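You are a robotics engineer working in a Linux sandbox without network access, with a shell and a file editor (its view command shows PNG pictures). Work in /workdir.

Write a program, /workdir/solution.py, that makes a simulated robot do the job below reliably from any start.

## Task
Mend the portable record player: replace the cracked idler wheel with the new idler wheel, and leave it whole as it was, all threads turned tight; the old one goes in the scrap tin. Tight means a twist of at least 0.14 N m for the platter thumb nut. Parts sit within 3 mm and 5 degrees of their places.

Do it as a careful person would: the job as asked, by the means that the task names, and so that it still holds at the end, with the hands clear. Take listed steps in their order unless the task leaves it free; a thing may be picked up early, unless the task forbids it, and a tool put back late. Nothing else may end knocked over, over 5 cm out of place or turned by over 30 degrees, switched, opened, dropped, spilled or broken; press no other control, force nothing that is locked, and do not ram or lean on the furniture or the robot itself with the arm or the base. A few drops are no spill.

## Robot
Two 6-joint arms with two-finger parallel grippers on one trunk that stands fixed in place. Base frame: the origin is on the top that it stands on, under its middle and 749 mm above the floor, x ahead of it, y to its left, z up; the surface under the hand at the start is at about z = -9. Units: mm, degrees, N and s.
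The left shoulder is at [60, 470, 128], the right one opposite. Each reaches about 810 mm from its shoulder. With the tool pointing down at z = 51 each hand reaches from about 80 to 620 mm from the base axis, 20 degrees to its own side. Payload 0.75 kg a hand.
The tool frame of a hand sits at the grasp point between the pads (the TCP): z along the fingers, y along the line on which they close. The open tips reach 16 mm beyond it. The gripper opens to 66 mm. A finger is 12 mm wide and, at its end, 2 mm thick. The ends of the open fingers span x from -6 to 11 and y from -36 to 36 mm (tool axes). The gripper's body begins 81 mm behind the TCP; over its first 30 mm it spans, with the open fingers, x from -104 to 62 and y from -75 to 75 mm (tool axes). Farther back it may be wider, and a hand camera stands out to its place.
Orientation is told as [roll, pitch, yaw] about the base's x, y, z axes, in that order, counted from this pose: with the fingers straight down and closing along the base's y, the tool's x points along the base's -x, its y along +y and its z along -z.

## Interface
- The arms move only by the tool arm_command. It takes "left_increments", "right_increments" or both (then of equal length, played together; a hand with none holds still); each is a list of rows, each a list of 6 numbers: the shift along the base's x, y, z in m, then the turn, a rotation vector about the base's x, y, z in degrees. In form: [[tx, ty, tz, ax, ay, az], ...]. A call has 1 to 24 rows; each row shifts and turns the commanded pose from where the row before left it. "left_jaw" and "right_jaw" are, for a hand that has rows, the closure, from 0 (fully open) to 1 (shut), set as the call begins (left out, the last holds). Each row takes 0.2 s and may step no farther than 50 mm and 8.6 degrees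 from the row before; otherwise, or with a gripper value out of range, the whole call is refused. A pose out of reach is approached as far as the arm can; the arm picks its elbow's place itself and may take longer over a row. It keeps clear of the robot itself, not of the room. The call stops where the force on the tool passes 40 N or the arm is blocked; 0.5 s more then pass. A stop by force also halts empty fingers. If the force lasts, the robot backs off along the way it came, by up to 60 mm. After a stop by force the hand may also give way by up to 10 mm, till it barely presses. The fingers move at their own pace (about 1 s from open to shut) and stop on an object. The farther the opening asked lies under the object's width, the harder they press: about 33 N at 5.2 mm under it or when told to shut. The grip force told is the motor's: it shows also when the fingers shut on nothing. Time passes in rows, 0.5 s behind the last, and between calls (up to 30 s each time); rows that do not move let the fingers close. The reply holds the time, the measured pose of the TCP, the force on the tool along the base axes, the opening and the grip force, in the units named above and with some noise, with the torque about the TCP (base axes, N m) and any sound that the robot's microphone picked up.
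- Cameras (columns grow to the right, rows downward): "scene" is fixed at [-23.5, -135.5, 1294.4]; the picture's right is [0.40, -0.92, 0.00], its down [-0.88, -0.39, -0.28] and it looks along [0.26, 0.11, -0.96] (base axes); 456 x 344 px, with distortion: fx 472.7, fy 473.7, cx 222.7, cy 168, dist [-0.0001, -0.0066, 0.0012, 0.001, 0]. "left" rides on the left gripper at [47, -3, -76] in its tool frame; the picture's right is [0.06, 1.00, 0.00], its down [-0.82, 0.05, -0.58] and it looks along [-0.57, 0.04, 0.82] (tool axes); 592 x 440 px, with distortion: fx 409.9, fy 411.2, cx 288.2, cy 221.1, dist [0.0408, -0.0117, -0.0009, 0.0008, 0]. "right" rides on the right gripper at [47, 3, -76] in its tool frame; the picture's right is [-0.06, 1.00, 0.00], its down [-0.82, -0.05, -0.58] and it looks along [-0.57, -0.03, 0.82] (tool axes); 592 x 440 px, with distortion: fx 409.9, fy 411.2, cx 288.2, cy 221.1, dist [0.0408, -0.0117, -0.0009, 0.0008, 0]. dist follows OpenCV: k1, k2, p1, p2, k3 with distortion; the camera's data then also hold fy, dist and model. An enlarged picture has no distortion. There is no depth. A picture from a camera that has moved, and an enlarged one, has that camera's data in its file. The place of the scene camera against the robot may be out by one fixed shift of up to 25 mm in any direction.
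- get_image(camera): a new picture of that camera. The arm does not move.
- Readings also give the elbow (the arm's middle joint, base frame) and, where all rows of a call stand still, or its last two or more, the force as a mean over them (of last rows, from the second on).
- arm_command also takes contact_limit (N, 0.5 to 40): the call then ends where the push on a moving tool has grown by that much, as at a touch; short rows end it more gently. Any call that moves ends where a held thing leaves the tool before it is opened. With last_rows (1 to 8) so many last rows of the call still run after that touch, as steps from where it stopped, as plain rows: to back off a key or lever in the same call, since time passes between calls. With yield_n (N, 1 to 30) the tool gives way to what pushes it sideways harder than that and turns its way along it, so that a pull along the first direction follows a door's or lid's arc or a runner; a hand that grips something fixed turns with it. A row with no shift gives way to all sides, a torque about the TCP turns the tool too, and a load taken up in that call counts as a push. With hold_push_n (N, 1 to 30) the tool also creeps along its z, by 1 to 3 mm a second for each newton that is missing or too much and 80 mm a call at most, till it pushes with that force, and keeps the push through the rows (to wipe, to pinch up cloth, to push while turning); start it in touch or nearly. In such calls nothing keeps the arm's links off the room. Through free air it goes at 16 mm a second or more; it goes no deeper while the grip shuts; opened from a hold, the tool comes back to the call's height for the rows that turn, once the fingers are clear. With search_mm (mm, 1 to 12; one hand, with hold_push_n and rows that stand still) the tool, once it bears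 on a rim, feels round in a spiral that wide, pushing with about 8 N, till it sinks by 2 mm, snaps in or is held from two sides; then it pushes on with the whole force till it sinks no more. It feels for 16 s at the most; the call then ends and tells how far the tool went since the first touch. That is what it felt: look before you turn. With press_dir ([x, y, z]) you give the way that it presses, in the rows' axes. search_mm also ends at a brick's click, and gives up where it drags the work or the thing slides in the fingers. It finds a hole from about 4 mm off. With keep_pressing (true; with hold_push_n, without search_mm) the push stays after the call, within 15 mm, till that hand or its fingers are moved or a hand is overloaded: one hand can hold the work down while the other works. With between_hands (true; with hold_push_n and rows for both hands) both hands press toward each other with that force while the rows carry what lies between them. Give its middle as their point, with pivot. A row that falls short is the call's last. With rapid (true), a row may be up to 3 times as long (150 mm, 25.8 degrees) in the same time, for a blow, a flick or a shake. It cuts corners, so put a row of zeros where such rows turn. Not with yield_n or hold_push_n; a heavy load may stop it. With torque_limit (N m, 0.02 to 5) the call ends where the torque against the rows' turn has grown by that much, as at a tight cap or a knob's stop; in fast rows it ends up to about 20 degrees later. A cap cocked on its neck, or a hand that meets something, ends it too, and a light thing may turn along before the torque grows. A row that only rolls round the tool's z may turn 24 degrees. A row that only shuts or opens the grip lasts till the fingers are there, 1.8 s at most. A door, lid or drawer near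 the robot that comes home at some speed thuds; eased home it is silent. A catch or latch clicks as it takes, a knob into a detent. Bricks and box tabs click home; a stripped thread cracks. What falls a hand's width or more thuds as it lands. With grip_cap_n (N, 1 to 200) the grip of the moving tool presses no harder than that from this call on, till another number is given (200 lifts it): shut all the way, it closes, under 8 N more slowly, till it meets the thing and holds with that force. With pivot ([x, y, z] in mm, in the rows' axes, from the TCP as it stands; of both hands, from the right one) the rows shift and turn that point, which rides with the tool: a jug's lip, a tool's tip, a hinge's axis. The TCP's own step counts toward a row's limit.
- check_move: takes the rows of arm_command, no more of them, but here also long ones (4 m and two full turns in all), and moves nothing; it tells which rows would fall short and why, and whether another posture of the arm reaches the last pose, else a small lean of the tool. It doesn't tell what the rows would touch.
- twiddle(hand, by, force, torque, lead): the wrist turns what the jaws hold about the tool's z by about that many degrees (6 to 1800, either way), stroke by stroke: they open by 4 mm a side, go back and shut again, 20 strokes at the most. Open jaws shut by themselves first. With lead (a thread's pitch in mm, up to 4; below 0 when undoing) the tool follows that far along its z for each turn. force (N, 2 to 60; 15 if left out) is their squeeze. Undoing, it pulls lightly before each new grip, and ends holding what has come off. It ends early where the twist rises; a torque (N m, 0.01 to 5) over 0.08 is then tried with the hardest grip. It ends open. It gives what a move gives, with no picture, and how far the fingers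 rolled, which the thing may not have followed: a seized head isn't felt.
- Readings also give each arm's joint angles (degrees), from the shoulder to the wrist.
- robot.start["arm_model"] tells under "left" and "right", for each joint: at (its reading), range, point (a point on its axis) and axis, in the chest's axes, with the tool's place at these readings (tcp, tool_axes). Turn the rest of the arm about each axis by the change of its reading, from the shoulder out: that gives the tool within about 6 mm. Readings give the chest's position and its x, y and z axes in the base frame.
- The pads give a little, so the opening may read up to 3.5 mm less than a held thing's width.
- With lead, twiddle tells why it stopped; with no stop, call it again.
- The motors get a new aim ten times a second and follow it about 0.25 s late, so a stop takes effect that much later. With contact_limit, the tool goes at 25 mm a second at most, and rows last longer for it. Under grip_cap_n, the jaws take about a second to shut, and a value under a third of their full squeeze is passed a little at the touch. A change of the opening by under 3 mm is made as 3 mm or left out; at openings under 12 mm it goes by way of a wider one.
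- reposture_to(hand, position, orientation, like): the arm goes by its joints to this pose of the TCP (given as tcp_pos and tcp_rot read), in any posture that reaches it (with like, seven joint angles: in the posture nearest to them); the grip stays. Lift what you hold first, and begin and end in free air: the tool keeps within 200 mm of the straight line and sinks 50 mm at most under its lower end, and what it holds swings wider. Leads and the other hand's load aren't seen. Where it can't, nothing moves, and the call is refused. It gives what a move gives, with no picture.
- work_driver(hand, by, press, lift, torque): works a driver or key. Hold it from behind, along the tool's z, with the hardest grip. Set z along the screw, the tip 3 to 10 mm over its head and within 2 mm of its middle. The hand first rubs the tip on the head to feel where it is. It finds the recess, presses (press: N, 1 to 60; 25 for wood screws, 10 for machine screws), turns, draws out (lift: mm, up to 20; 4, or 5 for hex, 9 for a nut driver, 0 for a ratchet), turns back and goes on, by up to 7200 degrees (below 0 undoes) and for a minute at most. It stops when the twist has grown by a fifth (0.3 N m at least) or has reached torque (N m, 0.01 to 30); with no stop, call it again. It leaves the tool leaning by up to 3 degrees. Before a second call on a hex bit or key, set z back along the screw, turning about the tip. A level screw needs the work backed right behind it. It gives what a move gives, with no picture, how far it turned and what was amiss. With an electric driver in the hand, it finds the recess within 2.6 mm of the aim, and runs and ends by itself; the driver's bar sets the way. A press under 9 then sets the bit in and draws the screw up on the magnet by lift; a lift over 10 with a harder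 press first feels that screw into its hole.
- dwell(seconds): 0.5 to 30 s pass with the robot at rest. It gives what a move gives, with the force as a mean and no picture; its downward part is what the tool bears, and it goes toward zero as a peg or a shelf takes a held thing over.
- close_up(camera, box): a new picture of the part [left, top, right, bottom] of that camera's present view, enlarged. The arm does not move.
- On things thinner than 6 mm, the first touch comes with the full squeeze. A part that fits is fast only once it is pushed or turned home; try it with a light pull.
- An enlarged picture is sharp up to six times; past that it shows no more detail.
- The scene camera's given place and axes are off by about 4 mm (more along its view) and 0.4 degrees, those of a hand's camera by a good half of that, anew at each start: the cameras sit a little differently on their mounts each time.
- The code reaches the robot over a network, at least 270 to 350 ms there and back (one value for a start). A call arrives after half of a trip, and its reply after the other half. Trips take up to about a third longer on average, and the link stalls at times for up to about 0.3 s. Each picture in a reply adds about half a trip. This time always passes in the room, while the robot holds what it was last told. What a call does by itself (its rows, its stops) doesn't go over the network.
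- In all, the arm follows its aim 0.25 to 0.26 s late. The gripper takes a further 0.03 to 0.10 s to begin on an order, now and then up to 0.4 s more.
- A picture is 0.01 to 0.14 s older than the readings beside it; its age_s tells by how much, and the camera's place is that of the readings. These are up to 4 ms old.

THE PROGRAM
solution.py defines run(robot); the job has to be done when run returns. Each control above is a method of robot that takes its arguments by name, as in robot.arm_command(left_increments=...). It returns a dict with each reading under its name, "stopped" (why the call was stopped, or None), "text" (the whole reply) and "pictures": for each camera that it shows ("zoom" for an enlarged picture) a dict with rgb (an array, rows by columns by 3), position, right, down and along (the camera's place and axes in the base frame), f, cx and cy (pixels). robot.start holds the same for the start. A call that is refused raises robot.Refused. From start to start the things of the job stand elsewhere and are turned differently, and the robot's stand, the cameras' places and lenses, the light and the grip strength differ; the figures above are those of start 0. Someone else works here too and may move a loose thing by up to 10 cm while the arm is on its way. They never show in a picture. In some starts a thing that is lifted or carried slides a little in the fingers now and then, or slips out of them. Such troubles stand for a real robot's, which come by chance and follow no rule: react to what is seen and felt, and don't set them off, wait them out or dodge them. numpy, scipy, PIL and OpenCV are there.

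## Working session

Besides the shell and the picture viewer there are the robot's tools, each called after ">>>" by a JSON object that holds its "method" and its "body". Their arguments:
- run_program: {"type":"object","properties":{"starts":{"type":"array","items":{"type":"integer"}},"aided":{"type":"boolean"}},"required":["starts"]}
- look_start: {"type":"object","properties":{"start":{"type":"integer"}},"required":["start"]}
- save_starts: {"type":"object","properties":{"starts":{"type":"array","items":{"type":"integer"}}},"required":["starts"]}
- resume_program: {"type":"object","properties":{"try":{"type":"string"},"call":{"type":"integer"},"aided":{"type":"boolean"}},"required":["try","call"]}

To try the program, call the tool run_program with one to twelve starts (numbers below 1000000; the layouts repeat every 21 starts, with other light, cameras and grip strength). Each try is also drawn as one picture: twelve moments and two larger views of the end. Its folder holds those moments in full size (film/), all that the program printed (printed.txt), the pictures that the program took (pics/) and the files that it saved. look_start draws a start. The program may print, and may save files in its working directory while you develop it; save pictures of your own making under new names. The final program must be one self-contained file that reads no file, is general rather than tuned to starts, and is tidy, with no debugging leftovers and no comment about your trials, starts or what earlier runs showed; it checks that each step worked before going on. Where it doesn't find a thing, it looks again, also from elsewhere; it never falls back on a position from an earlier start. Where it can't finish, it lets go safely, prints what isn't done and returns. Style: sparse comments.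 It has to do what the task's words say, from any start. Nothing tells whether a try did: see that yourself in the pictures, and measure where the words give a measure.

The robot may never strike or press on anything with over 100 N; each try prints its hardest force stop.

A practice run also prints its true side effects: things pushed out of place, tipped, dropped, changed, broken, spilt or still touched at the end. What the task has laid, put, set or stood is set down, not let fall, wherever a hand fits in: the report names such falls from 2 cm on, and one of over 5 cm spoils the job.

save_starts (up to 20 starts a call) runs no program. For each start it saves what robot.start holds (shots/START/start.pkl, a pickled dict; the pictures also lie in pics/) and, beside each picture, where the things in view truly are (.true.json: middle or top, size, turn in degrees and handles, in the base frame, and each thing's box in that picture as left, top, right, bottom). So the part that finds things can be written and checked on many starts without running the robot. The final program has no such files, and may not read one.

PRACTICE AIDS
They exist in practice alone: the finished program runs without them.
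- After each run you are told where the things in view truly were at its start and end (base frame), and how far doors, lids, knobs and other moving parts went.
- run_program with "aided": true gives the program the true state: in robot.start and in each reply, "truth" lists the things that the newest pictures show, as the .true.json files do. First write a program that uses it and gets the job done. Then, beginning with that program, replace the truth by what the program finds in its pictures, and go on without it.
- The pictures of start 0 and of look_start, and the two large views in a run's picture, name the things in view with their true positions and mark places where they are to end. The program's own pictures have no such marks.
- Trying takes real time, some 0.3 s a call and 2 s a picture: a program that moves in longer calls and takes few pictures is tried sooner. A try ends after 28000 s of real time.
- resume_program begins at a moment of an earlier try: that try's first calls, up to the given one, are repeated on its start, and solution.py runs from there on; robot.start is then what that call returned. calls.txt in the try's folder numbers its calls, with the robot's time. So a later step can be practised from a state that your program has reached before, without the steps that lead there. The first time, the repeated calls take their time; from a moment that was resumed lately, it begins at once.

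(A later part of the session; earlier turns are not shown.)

```bash
cd /workdir && grep JA runs/022_start1/o.txt | tr -d '[]' | awk '{print $2,$3,"q",$5,$6,$8,"ja",$12,"lead",$17,$18,$19,"tau",$21,$22,"z",$26}'
```

```text
down 9.3 q 45.9 29.61 101.72 ja 29.7 lead -0.49 -0.3 -0.02 tau 3.16 5.39 z 169.5
still 10.3 q 46.34 28.9 102.2 ja 29.2 lead -0.92 0.41 -0.49 tau 3.3 5.29 z 168.9
still 11.3 q 46.34 28.9 102.2 ja 29.2 lead -0.92 0.41 -0.49 tau 3.05 5.1 z 168.9
still 12.4 q 46.34 28.9 102.2 ja 29.2 lead -0.92 0.41 -0.49 tau 3.2 5.23 z 168.9
still 13.5 q 46.34 28.9 102.2 ja 29.2 lead -0.92 0.41 -0.49 tau 3.49 5.28 z 168.9
still 14.6 q 46.34 28.9 102.2 ja 29.2 lead -0.92 0.41 -0.49 tau 3.46 5.33 z 168.9
still 15.6 q 46.34 28.9 102.2 ja 29.2 lead -0.92 0.41 -0.49 tau 3.35 5.15 z 168.9
relax 16.9 q 46.16 28.62 102.45 ja 28.5 lead -1.31 0.03 -0.25 tau 3.09 4.62 z 172.
still 17.9 q 46.25 28.26 102.72 ja 28.3 lead -1.39 0.38 -0.52 tau 3.62 5.16 z 173.
still 19.0 q 46.25 28.26 102.72 ja 28.3 lead -1.39 0.38 -0.52 tau 3.82 5.21 z 173.
still 20.1 q 46.25 28.26 102.72 ja 28.3 lead -1.39 0.38 -0.52 tau 3.05 4.82 z 173.
still 21.1 q 46.25 28.26 102.72 ja 28.3 lead -1.39 0.38 -0.52 tau 3.43 4.88 z 173.
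still 22.2 q 46.25 28.26 102.72 ja 28.3 lead -1.39 0.38 -0.52 tau 3.53 5. z 173.
still 23.3 q 46.25 28.26 102.72 ja 28.3 lead -1.39 0.38 -0.52 tau 4.09 5.3 z 173.
still 24.3 q 46.25 28.26 102.72 ja 28.3 lead -1.39 0.38 -0.52 tau 4.19 5.46 z 173.
still 25.4 q 46.25 28.26 102.72 ja 28.3 lead -1.39 0.38 -0.52 tau 3.8 5.19 z 173.
dwell 26.8 q 46.25 28.26 102.72 ja 28.3 lead -1.39 0.38 -0.52 tau 3.94 5.26 z 173.
dwell 28.2 q 46.25 28.26 102.72 ja 28.3 lead -1.39 0.38 -0.52 tau 3.6 4.86 z 173.
dwell 29.6 q 46.25 28.26 102.72 ja 28.3 lead -1.39 0.38 -0.52 tau 3.53 5.1 z 173.
dwell 30.9 q 46.3 28.17 102.77 ja 28.3 lead -1.44 0.48 -0.57 tau 3.52 5.02 z 173.
dwell 32.2 q 46.3 28.17 102.77 ja 28.3 lead -1.44 0.48 -0.57 tau 3.62 4.95 z 173.
dwell 33.6 q 46.3 28.17 102.77 ja 28.3 lead -1.44 0.48 -0.57 tau 3.66 5.17 z 173.
long 36.9 q 46.3 28.17 102.77 ja 28.3 lead -1.44 0.48 -0.57 tau 3.7 5.05 z 173.
long 40.2 q 46.3 28.17 102.77 ja 28.3 lead -1.44 0.48 -0.57 tau 3.41 4.85 z 173.
long 43.4 q 46.3 28.17 102.77 ja 28.3 lead -1.44 0.48 -0.57 tau 3.29 4.91 z 173.
long 46.7 q 46.3 28.17 102.77 ja 28.3 lead -1.44 0.48 -0.57 tau 3.65 5.04 z 173.
jaws 48.7 q 46.3 29.13 101.9 ja 29.2 lead -1.44 -0.48 0.29 tau -2.57 -4.18 z 168.1
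jaws 50.6 q 46.34 29.03 102.06 ja 29.2 lead -1.49 -0.38 0.13 tau 2.94 3.44 z 168.2
jaws 52.4 q 46.24 29.1 102.09 ja 29.1 lead -1.38 -0.46 0.11 tau 3.55 4.39 z 168.8
jaws 54.3 q 46.34 28.38 102.71 ja 28.6 lead -1.48 0.27 -0.52 tau 4.24 5.1 z 171.5
roll 56.8 q 46.01 28.85 102.21 ja 28.4 lead -1.16 -0.2 -0.01 tau 1.83 2.44 z 172.3
roll 60.9 q 46.06 28.9 102.34 ja 28.6 lead -1.21 -0.26 -0.14 tau 3.34 4.34 z 171.5
roll 64.9 q 46.12 28.99 102.21 ja 28.8 lead -1.26 -0.35 -0.01 tau 0.76 1.04 z 170.5
roll 69.0 q 46.14 28.36 102.41 ja 28.2 lead -1.28 0.29 -0.21 tau -2.81 -3.35 z 173.6
elbow 72.5 q 46.21 29.57 101.75 ja 29.5 lead -1.35 -0.77 0.44 tau -3.06 -4.38 z 166.7
elbow 73.7 q 46.19 29.74 102.01 ja 29.7 lead -1.33 -0.79 0.19 tau 1.27 1.59 z 166.
elbow 74.7 q 46.32 29.37 102.24 ja 29.5 lead -1.46 -0.27 -0.04 tau -1.02 -1.08 z 166.6
elbow 75.8 q 46.32 29.37 102.24 ja 29.5 lead -1.46 -0.12 -0.04 tau -2.42 -3.33 z 166.6
elbow 76.8 q 46.34 30.35 101.75 ja 30.5 lead -1.48 -0.95 0.45 tau 0.11 -0.87 z 161.4
elbow 77.9 q 46.27 30.47 101.79 ja 30.5 lead -1.42 -0.92 0.41 tau 0.99 0.03 z 161.4
elbow 79.0 q 46.35 30.32 101.86 ja 30.5 lead -1.49 -0.63 0.34 tau -3.11 -4.52 z 161.4
elbow 80.1 q 46.26 30.58 101.79 ja 30.6 lead -1.41 -0.74 0.41 tau -2.96 -4.65 z 160.9
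elbow 81.2 q 46.17 30.76 101.71 ja 30.6 lead -1.32 -1.06 0.49 tau 3.62 3.52 z 160.9
elbow 82.2 q 46.14 30.81 101.68 ja 30.6 lead -1.28 -1.27 0.52 tau 3.32 3.54 z 160.9
elbow 83.3 q 46.28 30.57 101.78 ja 30.6 lead -1.42 -1.17 0.42 tau -0.84 -2.14 z 160.8
elbow 84.5 q 46.28 30.57 101.78 ja 30.6 lead -1.42 -1.32 0.42 tau 1.6 1.11 z 160.8
elbow 85.6 q 46.16 29.7 102.18 ja 29.6 lead -1.3 -0.6 0.02 tau -0.88 -0.77 z 166.5
elbow 86.6 q 46.18 30.07 101.78 ja 30. lead -1.32 -1.13 0.42 tau 2.83 3.07 z 164.4
elbow 87.7 q 46.22 28.63 102.69 ja 28.6 lead -1.36 0.17 -0.49 tau 4.12 5.19 z 171.4
elbow 89.0 q 46.36 27.76 102.91 ja 28. lead -1.5 0.89 -0.72 tau -2.35 -2.75 z 174.5
elbow 90.0 q 46.23 28.7 102.3 ja 28.7 lead -1.38 -0.21 -0.1 tau -3.17 -4.04 z 170.9
elbow 91.3 q 46.25 28.59 102.29 ja 28.7 lead -1.4 -0.25 -0.09 tau -0.98 -1.52 z 171.3
elbow 92.5 q 46.14 28.32 102.47 ja 28.1 lead -1.28 -0.12 -0.28 tau 3.14 4.6 z 173.8
elbow 93.6 q 46.25 26.95 103.24 ja 27. lead -1.39 1.1 -1.04 tau 3.4 5.36 z 179.8
elbow 94.7 q 46.21 28. 102.32 ja 28. lead -1.36 -0.1 -0.12 tau -2.42 -3.61 z 174.8
elbow 95.8 q 46.36 28.04 102.24 ja 28.3 lead -1.5 -0.29 -0.04 tau -1.05 -1.6 z 173.2
elbow 96.9 q 46.31 28.04 102.29 ja 28.2 lead -1.45 -0.44 -0.09 tau 3.51 4.39 z 173.7
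elbow 97.9 q 46.34 26.81 102.98 ja 27.1 lead -1.49 0.63 -0.78 tau 3.74 5.09 z 179.6
elbow 99.0 q 46.18 27.84 102.41 ja 27.8 lead -1.33 -0.24 -0.21 tau -2.58 -3.49 z 175.9
elbow 100.0 q 46.13 28. 102.3 ja 27.8 lead -1.27 -0.25 -0.1 tau -1.07 -1.59 z 175.6
elbow 101.1 q 46.39 28.79 101.85 ja 29.1 lead -1.53 -0.9 0.35 tau -3.15 -4.93 z 169.
elbow 102.2 q 46.32 27.74 102.67 ja 28. lead -1.47 0.31 -0.47 tau 3.59 4.92 z 175.
elbow 103.3 q 46.21 28.49 102.24 ja 28.4 lead -1.35 -0.29 -0.04 tau -3.22 -3.98 z 172.3
elbow 104.4 q 46.31 28.49 102.13 ja 28.6 lead -1.46 -0.14 0.07 tau -2.61 -3.9 z 171.3
elbow 105.5 q 46.28 28.68 102.48 ja 28.8 lead -1.42 -0.18 -0.28 tau 3.8 4.79 z 170.6
elbow 106.5 q 46.31 28.44 102.68 ja 28.6 lead -1.45 0.2 -0.49 tau 3.72 4.88 z 171.5
shoul 107.6 q 46.34 29.09 102.11 ja 29.3 lead -1.23 -0.44 0.09 tau -2.89 -4.05 z 167.9
shoul 108.7 q 46.31 28.48 102.64 ja 28.6 lead -0.95 0.16 -0.45 tau 1.52 2.76 z 171.3
shoul 109.8 q 46.31 28.48 102.64 ja 28.6 lead -0.7 0.16 -0.45 tau 0.69 2.02 z 171.3
shoul 110.8 q 46.53 28.53 102.57 ja 28.3 lead -0.67 0.11 -0.37 tau 3.31 5.65 z 168.9
shoul 111.9 q 46.65 28.76 102.23 ja 28.7 lead -0.54 -0.11 -0.03 tau -3.29 -3.04 z 166.6
shoul 112.9 q 47.14 28.23 102.66 ja 28.2 lead -0.78 0.42 -0.46 tau 1.42 2.97 z 164.5
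shoul 114.0 q 47.25 28.14 102.64 ja 28.2 lead -0.64 0.5 -0.44 tau -1.7 -0.7 z 163.9
shoul 115.2 q 47.32 28.87 102.04 ja 29. lead -0.46 -0.22 0.16 tau -3.29 -2.89 z 159.5
shoul 116.2 q 47.29 28.97 101.98 ja 29.1 lead -0.68 -0.32 0.22 tau -0.34 0.41 z 159.3
shoul 117.3 q 47.35 28.18 102.8 ja 28.2 lead -0.99 0.47 -0.6 tau 3.61 5.8 z 162.7
shoul 118.3 q 47.41 27.86 103.07 ja 28. lead -1.3 0.79 -0.87 tau 3.38 5.34 z 163.8
shoul 119.3 q 47.19 28.29 102.75 ja 28. lead -1.33 0.36 -0.56 tau -1.03 -0.85 z 163.7
shoul 120.4 q 47.3 28.12 102.71 ja 28.1 lead -1.69 0.52 -0.51 tau -0.73 -1.32 z 163.5
shoul 121.6 q 47.3 27.55 103.18 ja 27.5 lead -1.94 1.1 -0.98 tau -0.72 -1.2 z 166.4
shoul 122.7 q 47.42 28.34 102.57 ja 28.5 lead -2.31 0.3 -0.37 tau 0.18 -0.56 z 161.2
shoul 123.7 q 47.4 27.57 103.26 ja 27.7 lead -2.54 1.08 -1.06 tau 3.8 4.05 z 165.3
shoul 124.7 q 47.42 27.73 102.99 ja 27.9 lead -2.81 0.92 -0.79 tau -2.4 -4.33 z 164.4
shoul 125.8 q 47.22 28.89 102.23 ja 28.7 lead -2.86 -0.24 -0.03 tau -2.5 -5.45 z 160.4
shoul 127.0 q 47.57 27.55 103.22 ja 28.1 lead -3.46 1.1 -1.02 tau -0.28 -2.97 z 163.8
shoul 128.2 q 47.28 27.93 103.02 ja 28.4 lead -3.43 0.71 -0.82 tau 2.91 1.26 z 164.6
shoul 129.3 q 47. 28.2 102.94 ja 28.1 lead -3.39 0.45 -0.74 tau 3.69 2.36 z 166.
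shoul 130.5 q 45.99 29.26 101.98 ja 29.1 lead -2.63 -0.62 0.22 tau -2.8 -6. z 170.4
shoul 131.5 q 45.82 29.38 101.93 ja 29.1 lead -2.72 -0.74 0.27 tau 0.8 -1.5 z 171.4
shoul 132.7 q 46.03 28.81 102.29 ja 29.1 lead -3.17 -0.17 -0.09 tau 0.84 -1.87 z 172.3
shoul 133.7 q 45.65 29.22 101.97 ja 29.1 lead -2.54 -0.57 0.23 tau -2.98 -5.73 z 174.
shoul 134.9 q 45.6 28.99 102.14 ja 28.8 lead -2.24 -0.35 0.06 tau 3.24 2.54 z 175.6
shoul 136.0 q 45.78 28.64 102.42 ja 28.8 lead -2.17 0.01 -0.22 tau 3.95 3.9 z 175.7
shoul 137.1 q 45.85 28.73 102.16 ja 29. lead -1.99 -0.08 0.04 tau -2.83 -4.52 z 174.6
shoul 138.2 q 45.54 29.42 101.97 ja 29.1 lead -1.44 -0.78 0.23 tau 2.14 2. z 173.9
shoul 139.3 q 45.69 29.13 102.12 ja 29.1 lead -1.33 -0.48 0.08 tau -1.78 -3.02 z 174.
shoul 140.4 q 45.78 28.02 102.94 ja 28.2 lead -1.17 0.62 -0.74 tau 3.29 5.44 z 178.8
shoul 141.5 q 45.66 28.33 102.55 ja 28.3 lead -0.8 0.32 -0.35 tau -3.09 -2.8 z 178.4
```

```bash
cd /workdir && ls && wc -l src/*.py && cat src/10_geom.py src/20_vision.py
```

```text
dev
pics
runs
shots
solution.py
src
start0
   84 src/10_geom.py
  200 src/20_vision.py
  270 src/30_arm.py
  194 src/40_scene.py
  331 src/50_hands.py
  227 src/60_job.py
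   12 src/90_run.py
 1318 total
"""Replaces the idler wheel of the portable record player.

Lengths are in mm. Poses are 4x4 matrices in the base frame, corrected by a calibration
that both hand cameras make on the platter's rings. A part's origin is the middle of its foot.
"""
import copy
import itertools

import cv2
import numpy as np
from scipy.ndimage import gaussian_filter1d
from scipy.optimize import least_squares
from scipy.spatial.transform import Rotation

UP = np.array([0.0, 0.0, 1.0])
DOWN = np.diag([-1.0, 1.0, -1.0])
OPEN = 66.0
GAPE = 16.0
TIP = 16.0


class Trouble(Exception):
    """A step did not work out."""


class Stopped(Trouble):
    """The robot cut a move short."""


# ---------------------------------------------------------------- geometry

def turn(vector):
    return cv2.Rodrigues(np.asarray(vector, float))[0]


def turn_of(R):
    return Rotation.from_matrix(R).as_rotvec()


def pose(p=(0, 0, 0), R=np.eye(3)):
    T = np.eye(4)
    T[:3, :3], T[:3, 3] = R, p
    return T


def inverse(T):
    return pose(-T[:3, :3].T @ T[:3, 3], T[:3, :3].T)


def apply(T, points):
    return np.asarray(points) @ T[:3, :3].T + T[:3, 3]


def shifted(T, shift):
    return pose(T[:3, 3] + shift, T[:3, :3])


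def unit(v):
    v = np.asarray(v, float)
    return v / np.maximum(np.linalg.norm(v, axis=-1, keepdims=True), 1e-9)


def apart(a, b):
    return float(np.hypot(a[0] - b[0], a[1] - b[1]))


def tilt(T):
    return float(np.degrees(np.arccos(np.clip(T[2, 2], -1, 1))))


def tipping(axis):
    """The least turn that brings the vertical onto the axis."""
    return turn(unit(np.cross(UP, axis)) * np.arccos(np.clip(axis[2], -1, 1)))


def aim(yaw, lean=0.0):
    """Tool axes with the fingers down, leaning toward the heading yaw."""
    return Rotation.from_euler("yz", [-lean, yaw], degrees=True).as_matrix() @ DOWN


def grid(*axes):
    return np.stack(np.meshgrid(*axes), -1).reshape(-1, len(axes)).astype(float)


# ---------------------------------------------------------------- pictures

GREY, GOLD, YELLOW, BLUE = range(4)
BEIGE = np.float32([188, 175, 141])
LAYERS = np.float32([[0.33, 0.33, 0.33], [0.5, 0.5, -1.3], [0.5, 0.5, -0.6], [0, 0, 1]])


class View:
    """A picture, brought to a standard brightness, with its lens and the camera's pose."""

    def __init__(self, picture):
        rgb = np.float32(picture["rgb"])
        self.rgb = rgb * np.float32(BEIGE[1] / max(np.percentile(rgb[::4, ::4, 1], 85), 10))
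        self.layers = self.rgb @ LAYERS.T
        self.free = np.ones(self.rgb.shape[:2], np.float32)
        self.f = np.array([picture["f"], picture.get("fy", picture["f"])])
        self.c = np.array([picture["cx"], picture["cy"]])
        self.dist = np.array(picture.get("dist", np.zeros(5)), float)
        axes = np.array([picture["right"], picture["down"], picture["along"]]).T
        self.T = pose(picture["position"], Rotation.from_matrix(axes).as_matrix())

    def pixels(self, points):
        P = apply(inverse(self.T), points)
        depth = np.maximum(P[..., 2], 1.0)
        x, y = P[..., 0] / depth, P[..., 1] / depth
        k1, k2, p1, p2, k3 = self.dist
        r = np.minimum(x * x + y * y, 1.5)
        g = 1 + r * (k1 + r * (k2 + r * k3)) + np.clip(2 * (p1 * y + p2 * x), -0.1, 0.1)
        return np.stack([x * g + p2 * r, y * g + p1 * r], -1) * self.f + self.c

    def on_level(self, uv, z):
        K = np.array([[self.f[0], 0, self.c[0]], [0, self.f[1], self.c[1]], [0, 0, 1]])
        n = cv2.undistortPoints(np.asarray(uv, float).reshape(-1, 1, 2), K, self.dist)[:, 0]
        rays = np.c_[n, np.ones(len(n))] @ self.T[:3, :3].T
        return self.T[:3, 3] + rays * (z - self.T[2, 3]) / np.minimum(rays[:, 2:], -0.05)

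    def scale(self, point):
        return self.f[0] / max(apply(inverse(self.T), point)[2], 30.0)

    def read(self, image, points):
        return sample(image, self.pixels(points))

    def sees(self, points):
        return self.read(self.free, points) > 0.99

    def blue(self, points):
        colour = self.read(self.rgb, points)
        return colour[..., 2] > 1.25 * colour[..., 0] + 4

    def beige(self, points):
        colour = self.read(self.rgb, points) / BEIGE
        return (colour.min(-1) > 0.55) & (colour.min(-1) > 0.8 * colour.max(-1))

    def hide(self, corners):
        hull = cv2.convexHull(np.clip(self.pixels(corners), -2e4, 2e4).astype(np.int32))
        cv2.fillConvexPoly(self.free, hull, 0)


def sample(image, uv):
    flat = uv.reshape(-1, 2).astype(np.float32)
    rows = np.resize(flat, (len(flat) // 1024 + 1, 1024, 2))
    values = cv2.remap(image, rows, None, cv2.INTER_LINEAR).reshape(-1, *image.shape[2:])
    return values[:len(flat)].reshape(uv.shape[:-1] + image.shape[2:])


def ring(radius, z=0.0, count=48):
    a = np.arange(count) * 2 * np.pi / count
    return np.c_[radius * np.cos(a), radius * np.sin(a), np.full(count, z)]


def edge_rows(points, outward, along, layer, sign):
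    """Edge samples; sign tells whether the layer grows (+1) or falls (-1) outward."""
    return np.hstack([np.broadcast_to(c, (len(points), np.shape(c)[-1]))
                      for c in (points, outward, along, [layer, sign])])


class Turned:
    """The visible edges of a turned part."""

    def __init__(self, circles, walls=(), solids=()):
        self.circles, self.walls, self.solids = circles, walls, solids

    def edges(self, eye):
        rows = []
        for radius, z, layer, sign in self.circles:
            out = ring(1.0, count=48 if radius > 8 else 20)
            rows.append(edge_rows(out * radius + UP * z, out, np.cross(UP, out), layer, sign))
        for radius, low, high, layer, sign in self.walls:
            out = ring(1.0, count=48 if radius > 8 else 20)
            levels = np.where(out @ eye > radius, low, high)
            rows.append(edge_rows(out * radius + np.outer(levels, UP), out, np.cross(UP, out), layer, sign))
            off_axis = np.hypot(eye[0], eye[1])
            for side in (-1, 1) if off_axis > 1.5 * radius else ():
                a = np.arctan2(eye[1], eye[0]) + side * np.arccos(radius / off_axis)
                out = np.array([np.cos(a), np.sin(a), 0])
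                line = out * radius + np.outer(np.arange(low + 1, high, 2.0), UP)
                rows.append(edge_rows(line, out, UP, layer, sign))
        rows = np.vstack(rows)
        for radius, low, high in self.solids:
            P, ray = rows[:, :3], eye - rows[:, :3]
            enter, leave = np.sort((np.array([[low + 0.1], [high - 0.1]]) - P[:, 2]) / ray[:, 2], 0)
            nearest = -np.sum(P[:, :2] * ray[:, :2], 1) / (np.sum(ray[:, :2] ** 2, 1) + 1e-9)
            t = np.clip(nearest, np.maximum(enter, 0), leave)
            inside = np.hypot(*(P + t[:, None] * ray)[:, :2].T) < radius - 0.03
            rows = rows[~(inside & (leave > 0))]
        return rows


def contrast(view, shape, T, shifts, width):
    """How well the shape's edges show in the picture at each of the shifted places."""
    if len(shifts) > 4000:
        return np.concatenate([contrast(view, shape, T, half, width) for half in np.array_split(shifts, 2)])
    E = shape.edges(apply(inverse(T), view.T[:3, 3]))
    E = E[np.linspace(0, len(E) - 1, min(len(E), 70)).astype(int)]
    outer, inner = (view.pixels(apply(T, E[:, :3] + side * width * E[:, 3:6]) + shifts[:, None])
                    for side in (1, -1))
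    step = sample(view.layers, outer) - sample(view.layers, inner)
    step = step[:, np.arange(len(E)), E[:, 9].astype(int)] * E[:, 10]
    return (np.tanh(step / 25) * sample(view.free, outer) * sample(view.free, inner)).mean(1)


def edge_offsets(view, uv, normal, E, span):
    t = np.arange(-span - 3, span + 3.01, 0.5)
    line = uv[:, None] + normal[:, None] * t[:, None]
    i = np.arange(len(E))
    profile = sample(view.layers, line)[i, :, E[:, 9].astype(int)] * E[:, 10:11]
    slope = gaussian_filter1d(profile, 1.6, axis=1, order=1) * 2
    k = np.argmax(slope[:, 5:-5], 1) + 5
    a, b, c = slope[i, k - 1], slope[i, k], slope[i, k + 1]
    seen = sample(view.free, line[:, [2, len(t) // 2, -3]]).min(1) > 0.99
    found = seen & (b >= a) & (b >= c) & (b > 2.0)
    return t[k] + found * 0.25 * (a - c) / np.minimum(a - 2 * b + c, -1e-6), found, seen


def fit(view, shape, T, search=4.0, height=0.02, slant=0.02):
    """Fits a shape's pose to a picture, and gives the share of its edges that agree.

    search, height and slant tell how far it may be off sideways, in height and in degrees.
    """
    start = T
    pitch = max(0.8, 1.2 / view.scale(T[:3, 3]))
    if search:
        span = np.arange(-search, search + 0.01, pitch)
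        sight = unit(view.T[:3, 3] - T[:3, 3])
        depths = np.linspace(-height, height, 2 * int(min(height / 2.5, 5)) + 1) * (height >= 2.5)
        shifts = grid(span, span, depths) @ np.array([[1, 0, 0], [0, 1, 0], sight])
        T = shifted(T, shifts[np.argmax(contrast(view, shape, T, shifts, 1.2 * pitch))])
    scale = view.scale(T[:3, 3])
    share = 0.0
    for span in (2.0, 1.5, 1.0, 0.6, 0.4):
        span = max(span * scale, 1.5 + span)
        E = shape.edges(apply(inverse(T), view.T[:3, 3]))
        uv, out, ahead = (view.pixels(apply(T, E[:, :3] + 0.1 * d)) for d in (0, E[:, 3:6], E[:, 6:9]))
        normal = unit(ahead - uv)[:, ::-1] * [1, -1]
        normal *= np.sign(np.sum((out - uv) * normal, 1))[:, None]
        offset, found, seen = edge_offsets(view, uv, normal, E, span)
        if found.sum() < 10:
            return T, 0.0

        def moved(x):
            return pose(T[:3, 3] + x[:3], T[:3, :3] @ turn([x[3] / 50, x[4] / 50, 0]))

        def misfit(x):
            U = moved(x)
            gap = np.sum((view.pixels(apply(U, E[:, :3])) - uv) * normal, 1) - offset
            return gap + x[5] * E[:, 10]

        x = np.zeros(6)
        for _ in range(3):
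            weight = found / np.sqrt(1 + (misfit(x) / (0.25 * span)) ** 2)

            def residual(y):
                U = moved(y)
                return np.r_[misfit(y) * weight / 1.5, (U[2, 3] - start[2, 3]) / height,
                             np.degrees(U[:3, 2] - start[:3, 2]) / slant, y[5] / 0.3, y[:2] / 20]

            r = residual(x)
            J = np.array([(residual(x + 0.01 * e) - r) / 0.01 for e in np.eye(6)]).T
            x -= np.linalg.lstsq(J, r, rcond=None)[0]
        agree = found & (np.abs(misfit(x)) < max(0.7, 0.2 * scale))
        share = agree.sum() / max(seen.sum(), 0.45 * len(E))
        T = moved(x)
    return T, share


def scan(view, shape, places, count=4):
    """The few of the places where the shape shows best."""
    places = places[view.sees(places)]
    score = np.zeros(len(places))
    tiles = (places // 70) @ [1, 100, 10000]
    for tile in np.unique(tiles):
        chosen = tiles == tile
        middle = places[chosen].mean(0)
        score[chosen] = contrast(view, shape, pose(middle), places[chosen] - middle, 2.5)
    best = []
    while len(best) < count and np.any(score > 0.15):
        best.append(places[np.argmax(score)])
        score[np.linalg.norm(places - best[-1], axis=1) < 15] = 0
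    return best
```

```bash
cd /workdir && cat src/30_arm.py src/40_scene.py
```

```text
# ---------------------------------------------------------------- arms

JOINTS = [0, 1, 3, 4, 5, 6]
REACH = 598.0


def finger(side, opening, lengths, margin=0.0):
    """Corners of a finger in the tool frame, at the given distances from its tip."""
    return np.array([[x, side * (opening / 2 + y), TIP - length] for length in lengths
                     for x in (-1.4 - 0.166 * length - margin, 8.4 + 0.25 * length + margin)
                     for y in (-margin / 2, 1.2 + 0.29 * length + margin)])


def hand(opening):
    """Points on the fingers, the gripper's body and the camera, in the tool frame."""
    return np.vstack([finger(side, opening, [0, 5, 12, 22, 35, 50, 70, 95]) for side in (-1, 1)]
                     + [grid(np.linspace(-104, 62, 9), np.linspace(-75, 75, 9), [-81]),
                        grid([35, 55, 75], [-25, 0, 25], [-62])])


class Fingertips:
    """The outline of the fingertips as the hand's camera sees it."""

    def __init__(self, opening):
        rows = []
        for side in (-1, 1):
            corners = finger(side, opening, np.arange(22)).reshape(-1, 4, 3)
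            far, near, end = corners[2:, 0], corners[2:, 3], np.linspace(corners[0, 0], corners[0, 2], 10)[1:-1]
            for line, outward in ((far, [0, -side, 0]), (near, [1, 0, 0]), (end, [0, -side, 0])):
                rows.append(edge_rows(line, outward, unit(line[1] - line[0]), GREY, 1))
        self.rows = np.vstack(rows)

    def edges(self, _eye):
        return self.rows


class Arm:
    """One arm. Its joints are soft, so each is commanded ahead by its friction band."""

    def __init__(self, robot, side):
        self.robot, self.side, self.reply = robot, side, robot.start
        model = robot.start["arm_model"][side]
        chest = np.round(robot.start["chest position"])
        self.zero = np.radians(model["at"])[JOINTS]
        self.points = np.array(model["point"])[JOINTS] + chest
        self.axes = unit(np.array(model["axis"])[JOINTS])
        self.tool = pose(model["tcp"] + chest, Rotation.from_matrix(np.transpose(model["tool_axes"])).as_matrix())
        self.shoulder = self.points[1]
        self.wrist = apply(inverse(self.tool), self.points[4])
        self.home = pose(self.shoulder * [1, 0.9, 1] + [280, 0, 70], DOWN)
        self.given_mount = inverse(self.tool) @ View(robot.start["pictures"][side]).T
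        self.mount, self.offset = self.given_mount, np.zeros(6)
        self.q, self.load = self.zero, 0.0
        self.anchor()

    def reading(self, name):
        return self.reply[f"{self.side}_{name}"]

    @property
    def pose(self):
        return self.forward(self.q + self.offset)[0]

    @property
    def tcp(self):
        return self.pose[:3, 3]

    def bearing(self, point):
        return np.degrees(np.arctan2(*(point[:2] - self.shoulder[:2])[::-1]))

    def stretch(self, T):
        return np.linalg.norm(apply(T, self.wrist) - self.shoulder)

    def within_reach(self, T, pivot, reach=REACH):
        """The pose, leant about the pivot as far as is needed to reach it."""
        R = turn(unit(np.cross(UP, self.shoulder - pivot)) * np.radians(0.5))
        for _ in range(90):
            if self.stretch(T) > reach:
                T = pose(pivot - R @ pivot, R) @ T
        return T

    def forward(self, q):
        T, axes, points = np.eye(4), [], []
        for axis, point, angle in zip(self.axes, self.points, q - self.zero):
            axes.append(T[:3, :3] @ axis)
            points.append(apply(T, point))
            R = turn(axis * angle)
            T = T @ pose(point - R @ point, R)
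        T = T @ self.tool
        return T, np.hstack([np.cross(axes, T[:3, 3] - np.array(points)), np.array(axes) * 300]).T

    def solve(self, goal, q):
        for _ in range(60):
            T, J = self.forward(q)
            error = np.r_[goal[:3, 3] - T[:3, 3], turn_of(goal[:3, :3] @ T[:3, :3].T) * 300]
            if np.abs(error).max() < 0.002:
                break
            step = np.linalg.solve(J.T @ J + 4 * np.eye(6), J.T @ error)
            q = q + step * min(1.0, 0.4 / np.abs(step).max())
        return q

    def joints_for(self, goal, near=None):
        """Joint readings that put the tool at the goal."""
        if self.stretch(goal) > REACH + 4:
            raise Trouble(f"the {self.side} hand cannot reach there")
        if near is None:
            bearing = np.radians(self.bearing(apply(goal, self.wrist)))
            roll = (np.arctan2(-goal[0, 1], goal[1, 1]) - bearing + np.pi) % (2 * np.pi) - np.pi
            near = np.array([bearing * self.axes[0, 2], 0.4, 1.1, 0, 1.5, roll * self.axes[5, 2]])
        return self.solve(goal, near + self.offset) - self.offset

    def way_to(self, goal, step):
        """Joint readings along the straight line to the goal."""
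        start, end = self.pose, self.joints_for(goal)
        count = int(max(np.linalg.norm(goal[:3, 3] - start[:3, 3]) / step, np.abs(end - self.q)[3:].sum() / 0.2))
        for _ in range(8):
            count += 1 + count // 4
            parts = np.linspace(0, 1, count + 1)
            turns = [self.forward(self.q + self.offset + part * (end - self.q))[0][:3, :3] for part in parts]
            if max(np.linalg.norm(turn_of(A @ B.T)) for A, B in zip(turns, turns[1:])) < 0.11:
                break
        way = [self.q]
        for part, R in zip(parts[1:], turns[1:]):
            way.append(self.joints_for(pose(start[:3, 3] + part * (goal - start)[:3, 3], R), way[-1]))
        return way[1:]

    def band(self, q):
        """How far a command must lie below or above each joint before it moves."""
        sag = 0.65 + apart(self.forward(q)[0][:3, 3], self.shoulder) * 0.0037 * (1 + self.load)
        return np.radians([[-0.17, -sag, -0.65, -0.2, -0.3, -0.25], [0.17, -0.25, 0.15, 0.2, 0.3, 0.25]])

    def note(self, reply):
        self.reply = reply
        R = Rotation.from_euler("xyz", self.reading("tcp_rot"), degrees=True).as_matrix() @ DOWN
        self.q = self.solve(pose(self.reading("tcp_pos"), R), np.radians(self.reading("joint angles"))[JOINTS])

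    def anchor(self):
        """Makes the commanded pose known, as it is not at first or after a stop."""
        self.command = self.q + self.band(self.q).mean(0)
        T = self.forward(self.command)[0]
        angles = Rotation.from_matrix(T[:3, :3] @ DOWN).as_euler("xyz", degrees=True)
        try:
            self.note(self.robot.reposture_to(
                hand=self.side, position=T[:3, 3].tolist(), orientation=angles.tolist(),
                like=np.insert(np.degrees(self.command), 2, 0).tolist()))
        except self.robot.Refused:
            self.command = self.q

    def send(self, commands, **options):
        """Plays joint commands as rows."""
        poses = [self.forward(q)[0] for q in [self.command, *commands]]
        rows = [np.r_[(B - A)[:3, 3] / 1000, np.degrees(turn_of(B[:3, :3] @ A[:3, :3].T))].tolist()
                for A, B in zip(poses, poses[1:])]
        for first in range(0, len(rows), 24):
            options[f"{self.side}_increments"] = rows[first:first + 24]
            try:
                self.note(self.robot.arm_command(**options))
                why = self.reply["stopped"] or "out of reach" in self.reply["text"] and "out of reach"
            except self.robot.Refused as refusal:
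                why = refusal
            if why:
                self.anchor()
                raise Stopped(f"the {self.side} hand was stopped: {why}")
        self.command = commands[-1]

    def jaws(self, width, force=200):
        self.send([self.command] * 4, **{f"{self.side}_jaw": 1 - width / OPEN, "grip_cap_n": force})
        return self.reading("opening")

    def move(self, goal, step=35.0):
        commands, last, lead = [], self.q, self.command - self.q
        for q in self.way_to(self.within_reach(goal, goal[:3, 3]), step):
            low, high = self.band(q)
            moving = np.abs(q - last) > np.radians(0.04)
            wanted = np.where(moving, np.where(q > last, high, low), lead)
            if np.abs(wanted - lead).sum() > np.radians(1.8):
                commands.append(last + lead + 0.85 * (wanted - lead))
            last, lead = np.where(moving, q, last), wanted
            commands.append(last + lead)
        self.send(commands)

    def rise(self, height):
        self.move(shifted(self.pose, UP * height), step=8.0)

    def creep(self, point):
        """One small step toward a point."""
        shift = (point - self.tcp) * [0.7, 0.7, 1.0]
        J = self.forward(self.q + self.offset)[1]
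        change = np.linalg.solve(J.T @ J + 25 * np.eye(6), J.T @ np.r_[shift, 0, 0, 0])
        self.send(np.linspace(self.command, self.command + change, int(np.linalg.norm(shift) / 4) + 2)[1:])

    def settle(self, point, tolerance):
        for _ in range(7):
            if apart(self.tcp, point) < tolerance and self.tcp[2] < point[2] + 1.5:
                break
            self.creep(np.r_[point[:2], min(point[2], self.tcp[2])])

    def lower(self, point, step=2.0):
        """Goes down to the point or till the tool bears on something; gives the height left."""
        free = np.clip(self.reading("ft_force")[2], 4.5, 8.0)
        for _ in range(40):
            left = self.tcp[2] - point[2]
            if left < 0.7:
                break
            self.creep(point + UP * max(left - step, -0.3))
            if self.tcp[2] - point[2] > left - step / 2 and self.reading("ft_force")[2] > free + 4:
                break
        return self.tcp[2] - point[2]

    def relax(self):
        self.send([self.q + self.band(self.q).mean(0)])

    @property
    def roll(self):
        """The wrist's commanded roll in degrees, counted anticlockwise from above."""
        return np.degrees(self.command[5]) * np.sign(self.axes[5, 2])

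    def rolled(self, angle):
        return np.r_[self.command[:5], np.radians(angle) * np.sign(self.axes[5, 2])]

    def roll_to(self, angle, step=20.0, **options):
        count = int(abs(angle - self.roll) / step) + 1
        self.send(np.linspace(self.command, self.rolled(angle), count + 1)[1:], **options)

    def twist(self, angle):
        """Rolls to the angle and gives the torque that resists a clockwise turn there."""
        self.send([self.rolled(angle)] * 5)
        return self.reading("ft_torque")[2]

    def tug(self, degrees):
        """Pulls up lightly with the shoulder and tells whether the hand came up."""
        self.relax()
        height = self.tcp[2]
        command = self.command.copy()
        command[1] = self.q[1] + self.band(self.q)[0, 1] - np.radians(degrees)
        self.send([command] * 2)
        return self.tcp[2] - height > 1.8

    def look(self):
        view = View(self.robot.get_image(camera=self.side)["pictures"][self.side])
        self.q = self.solve(view.T @ inverse(self.given_mount), self.q)
        view.T = self.pose @ self.mount
        for side in (-1, 1):
            view.hide(apply(self.pose, finger(side, self.reading("opening"), [-1.0, 62], 1.2)))
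        return view


def calibrate(sightings, tips, centre):
    """Fits joint offsets and camera mounts so that all sightings of the level platter agree."""
    arms = list(sightings)

    def mount(arm, p):
        return arm.given_mount @ pose(p[6:9], turn(np.radians(p[9:])))

    def residual(x):
        rows = [x[:3] / 40]
        for arm, p in zip(arms, x[3:].reshape(-1, 12)):
            for q, seen in sightings[arm]:
                T = arm.forward(q + np.radians(p[:6]))[0] @ mount(arm, p) @ seen
                rows += [(T[:3, 3] - centre - x[:3]) / 0.3, np.degrees(T[:2, 2]) / 0.07]
            if arm in tips:
                rows.append((apply(mount(arm, p), tips[arm]) - [0, 0, TIP]) / 0.3)
            rows.append(p / [1.2, 0.5, 0.5, 2.5, 2.5, 2, 1.5, 1.5, 2.5, 0.2, 0.2, 0.2])
        return np.concatenate(rows)

    x = least_squares(residual, np.zeros(3 + 12 * len(arms)), max_nfev=8).x
    for arm, p in zip(arms, x[3:].reshape(-1, 12)):
        arm.offset, arm.mount = np.radians(p[:6]), mount(arm, p)
    return centre + x[:3]


# ---------------------------------------------------------------- the things

# Heights above the board, and places in the player's frame, whose origin is under the spindle.
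TIN_FLOOR, TIN_RIM, DECK, SEAT, NUT_SEAT, THREAD_START, SPINDLE_TOP = 4, 22, 65, 68, 99, 105, 108
CASE = np.array([[-105, -123], [175, 107]])
TONEARM = np.array([[112, -105], [160, 108]])
TIN = np.array([[-55, -42.5], [55, 42.5]])
POST = np.array([-29.8, -46.3, SEAT])
CAPSTAN = np.array([-45.0, -26.6, DECK])

PLATTER_SHAPE = Turned([(inner + wider, 16.5, GREY, sign) for inner in (27, 41, 55, 67)
                        for wider, sign in ((0, -1), (9, 1))], solids=[(19, 16, 30)])
NUT_SHAPE = Turned([], [(12.75, 1.0, 13.1, GOLD, -1)])
WHEEL_SHAPE = Turned([(13.35, 7.8, YELLOW, -1)], [(20.05, 0.5, 7.6, BLUE, 1)])
COLLAR_SHAPE = Turned([], [(8.65, 0.3, 13.7, GOLD, -1)], [(4, 14, 43)])
CAPSTAN_SHAPE = Turned([], [(3.85, 0.3, 11.3, GOLD, -1)])


class Part:
    """A loose part. width is the opening that holds it; the fingertips go pinch above its foot."""

    def __init__(self, name, shape, radius, height, width, pinch, ahead=3.0, load=0.0):
        self.name, self.shape, self.radius, self.height = name, shape, radius, height
        self.width, self.pinch, self.ahead, self.load = width, pinch, ahead, load
        self.T = None

    @property
    def place(self):
        return self.T[:3, 3]

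    def outline(self):
        return np.vstack([ring(self.radius * share, count=24) for share in (0.2, 0.4, 0.6, 0.8, 1.0)])

    def grasp(self, T, R):
        """The pose in which a tool with the axes R pinches the part at T."""
        dip = 6 * abs(R[:, 0] @ T[:3, 2])
        return pose(apply(T, UP * (self.pinch + dip)) - R @ [self.ahead, 0, TIP], R)


def within(box, points, margin=0.0):
    return np.all((points[..., :2] > box[0] - margin) & (points[..., :2] < box[1] + margin), -1)


def near(points, place, radius):
    return np.linalg.norm(points[..., :2] - place[:2], axis=-1) < radius


def mounted_platter(view, *guesses):
    """The pose of the platter on the player as an uncalibrated camera sees it, or None."""
    scans = (scan(view, PLATTER_SHAPE, grid(range(120, 560, 3), range(-500, 500, 3), [SEAT + z]), 2)
             for z in (5, -12, 22))
    for place in itertools.chain(guesses, itertools.chain.from_iterable(scans)):
        T, share = fit(view, PLATTER_SHAPE, pose(place), 6.0, 25.0, 6.0)
        if share > 0.55:
            return T
    return None


class Scene:
    """Where the things were last seen."""

    def __init__(self):
        self.player = self.tin = None
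        self.post = POST
        self.platter = Part("platter", PLATTER_SHAPE, 80, 16.5, 37.0, 19.0, load=0.3)
        self.nut = Part("thumb nut", NUT_SHAPE, 13, 14, 24.5, 4.0, ahead=0.0)
        self.old = Part("cracked wheel", WHEEL_SHAPE, 20, 8, 38.6, 0.5)
        self.new = Part("new wheel", WHEEL_SHAPE, 20, 8, 38.6, 0.5)
        self.parts = [self.platter, self.nut, self.old, self.new]

    @property
    def level(self):
        return self.player[2, 3]

    def on_spindle(self, height):
        return apply(self.player, UP * height)

    def ground(self, points, part=None):
        """The points, brought to the height of the surface that the part would lie on."""
        z = self.level + DECK * within(CASE, apply(inverse(self.player), points))
        if self.tin is not None:
            z = z + TIN_FLOOR * within(TIN, apply(inverse(self.tin), points))
        if part is not self.platter:
            z = np.where(near(points, self.platter.place, 80), self.platter.place[2] + self.platter.height, z)
        return np.concatenate([points[..., :2], np.asarray(z)[..., None]], -1)

    def heights(self, points, part=None):
        """The top of whatever stands at the points, other than the part."""
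        P = apply(inverse(self.player), points)
        tops = [(near(P, UP, 9), SPINDLE_TOP), (near(P, CAPSTAN, 5), SEAT + 10), (near(P, self.post, 6), SEAT + 10),
                (within(TONEARM, P), 98)]
        if self.tin is not None:
            P = apply(inverse(self.tin), points)
            tops.append((within(TIN, P, 2) & ~within(TIN, P, -5), TIN_RIM))
        for other in self.parts:
            if other is not part and other.T is not None:
                top = other.place[2] - self.level + max(other.height, other.pinch + 11)
                tops.append((near(points, other.place, other.width / 2 + 1), top))
        z = self.ground(points, part)[..., 2]
        for inside, top in tops:
            z = np.where(inside, np.maximum(z, self.level + top), z)
        return z

    def clearance(self, points, margin, part=None):
        """How high the lowest of the points is over the things within the margin round it."""
        spread = points[:, None] + np.vstack([ring(margin, count=8), ring(margin / 2, count=4), [0, 0, 0]])
        return np.min(spread[..., 2] - self.heights(spread, part))

    def looks_like(self, part, view, T):
        """Tells the brass parts from each other by their middles and tyres."""
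        def colour(radius, image=view.layers):
            points = apply(T, ring(radius, part.height))
            return np.median(view.read(image, points[view.sees(points) | ~view.sees(points).any()]), 0)

        if part is self.platter:
            return True
        brass, tyre = colour(9), colour(17)
        middle = view.read(view.layers, apply(T, grid(range(-4, 5), range(-4, 5), [part.height])))[:, YELLOW]
        plain = np.ptp(np.percentile(middle, [5, 95])) < 0.3 * brass[YELLOW]
        if part is self.nut:
            return plain and brass[GOLD] > 0.5 * brass[GREY]
        red, green, _ = colour(17, view.rgb)
        brown = red > 1.13 * green
        return not plain and tyre[YELLOW] < 0.7 * brass[YELLOW] and brown == (part is self.old)

    def spot(self, part, view, anywhere=True):
        """Looks for the part in a picture, first where it was, and notes its pose."""
        def guesses():
            if part.T is not None:
                yield part.T
            if anywhere:
                places = self.ground(grid(np.arange(70, 560, 3), np.arange(-600, 600, 3), [0]), part)
                yield from map(pose, scan(view, part.shape, places))

        for guess in guesses():
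            for height, slant in ((0.2 if part is self.nut else 8.0, 0.3), (10.0, 20.0)):
                T, share = fit(view, part.shape, guess, 5.0, height, slant)
                if share > 0.6 and self.looks_like(part, view, T):
                    part.T = T
                    return True
        return False

    def spot_tin(self, view):
        """Notes the blue tin's pose if it shows, and gives the share of it that does."""
        xs, ys = np.arange(30, 600, 3), np.arange(-600, 600, 3)
        points = grid(xs, ys, [self.level + TIN_RIM / 2]).reshape(len(ys), len(xs), 3)
        evidence = np.float32(np.where(view.blue(points), 1, -1) * view.sees(points))
        patch = grid(range(-90, 91, 3), range(-90, 91, 3), [0]).reshape(61, 61, 3)
        best = 0.0, None
        for yaw in np.radians(np.arange(0, 180, 4)):
            R = turn(UP * yaw)
            depth = np.min(TIN[1] - np.abs(patch @ R)[..., :2], -1)
            kernel = np.float32(np.clip(depth / 8, -1, 1) * (depth > -16))
            score = cv2.filter2D(np.maximum(evidence, 0), -1, kernel, borderType=cv2.BORDER_CONSTANT)
            score += cv2.filter2D(np.minimum(evidence, 0), -1, np.maximum(kernel, 0), borderType=cv2.BORDER_CONSTANT)
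            share = score.max() / np.maximum(kernel, 0).sum()
            if share > best[0]:
                best = share, pose(points.reshape(-1, 3)[np.argmax(score)] - UP * TIN_RIM / 2, R)
        if best[0] > 0.25:
            self.tin = best[1]
        return best[0]

    def tin_is_there(self, view):
        points = apply(self.tin, grid(range(-45, 46, 3), range(-33, 34, 3), [TIN_FLOOR]))
        seen = view.sees(points)
        return view.blue(points)[seen].sum() > 0.85 * seen.sum()

    def spot_case(self, views, centre):
        """Finds the player's heading by the red rim round its deck."""
        corners = np.array([[CASE[i, 0], CASE[j, 1], DECK] for i, j in ((0, 0), (1, 0), (1, 1), (0, 1), (0, 0))])
        rim = np.vstack([np.linspace(a, b, 30) for a, b in zip(corners, corners[1:])])
        inward = np.repeat(np.cross(UP, unit(np.diff(corners, axis=0))), 30, 0)
        strips = rim + np.array([-3, -1.5, 0, 1.5, 3, 4.5, 9, 12])[:, None, None] * inward
        poses = [pose(centre - UP * SEAT, turn(UP * yaw)) for yaw in np.radians(np.arange(0, 360, 0.5))]
        points = np.array([apply(T, strips) for T in poses])
        score = 0.0
        for view in views:
            red, green, _ = np.moveaxis(view.read(view.rgb, points), -1, 0)
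            redness = np.clip((red - green) / (red + 10) - 0.25, 0, 0.2) * view.sees(points)
            score = score + (redness[:, :6].max(1) - redness[:, 6:].max(1)).sum(1)
        self.player = poses[np.argmax(gaussian_filter1d(score, 2, mode="wrap"))]

    def spot_works(self, view):
        """Places the open player exactly, by the spindle's collar and the capstan."""
        collar, share = fit(view, COLLAR_SHAPE, pose(self.on_spindle(DECK)), 25.0, 0.5)
        moved = shifted(self.player, (collar[:3, 3] - self.player[:3, 3]) * [1, 1, 0])
        capstan, other = fit(view, CAPSTAN_SHAPE, pose(apply(moved, CAPSTAN)), 8.0, 0.3)
        if min(share, other) < 0.55:
            return False
        x, y, _ = (capstan - collar)[:3, 3]
        self.player = pose(moved[:3, 3], turn(UP * (np.arctan2(y, x) - np.arctan2(CAPSTAN[1], CAPSTAN[0]))))
        return True
```

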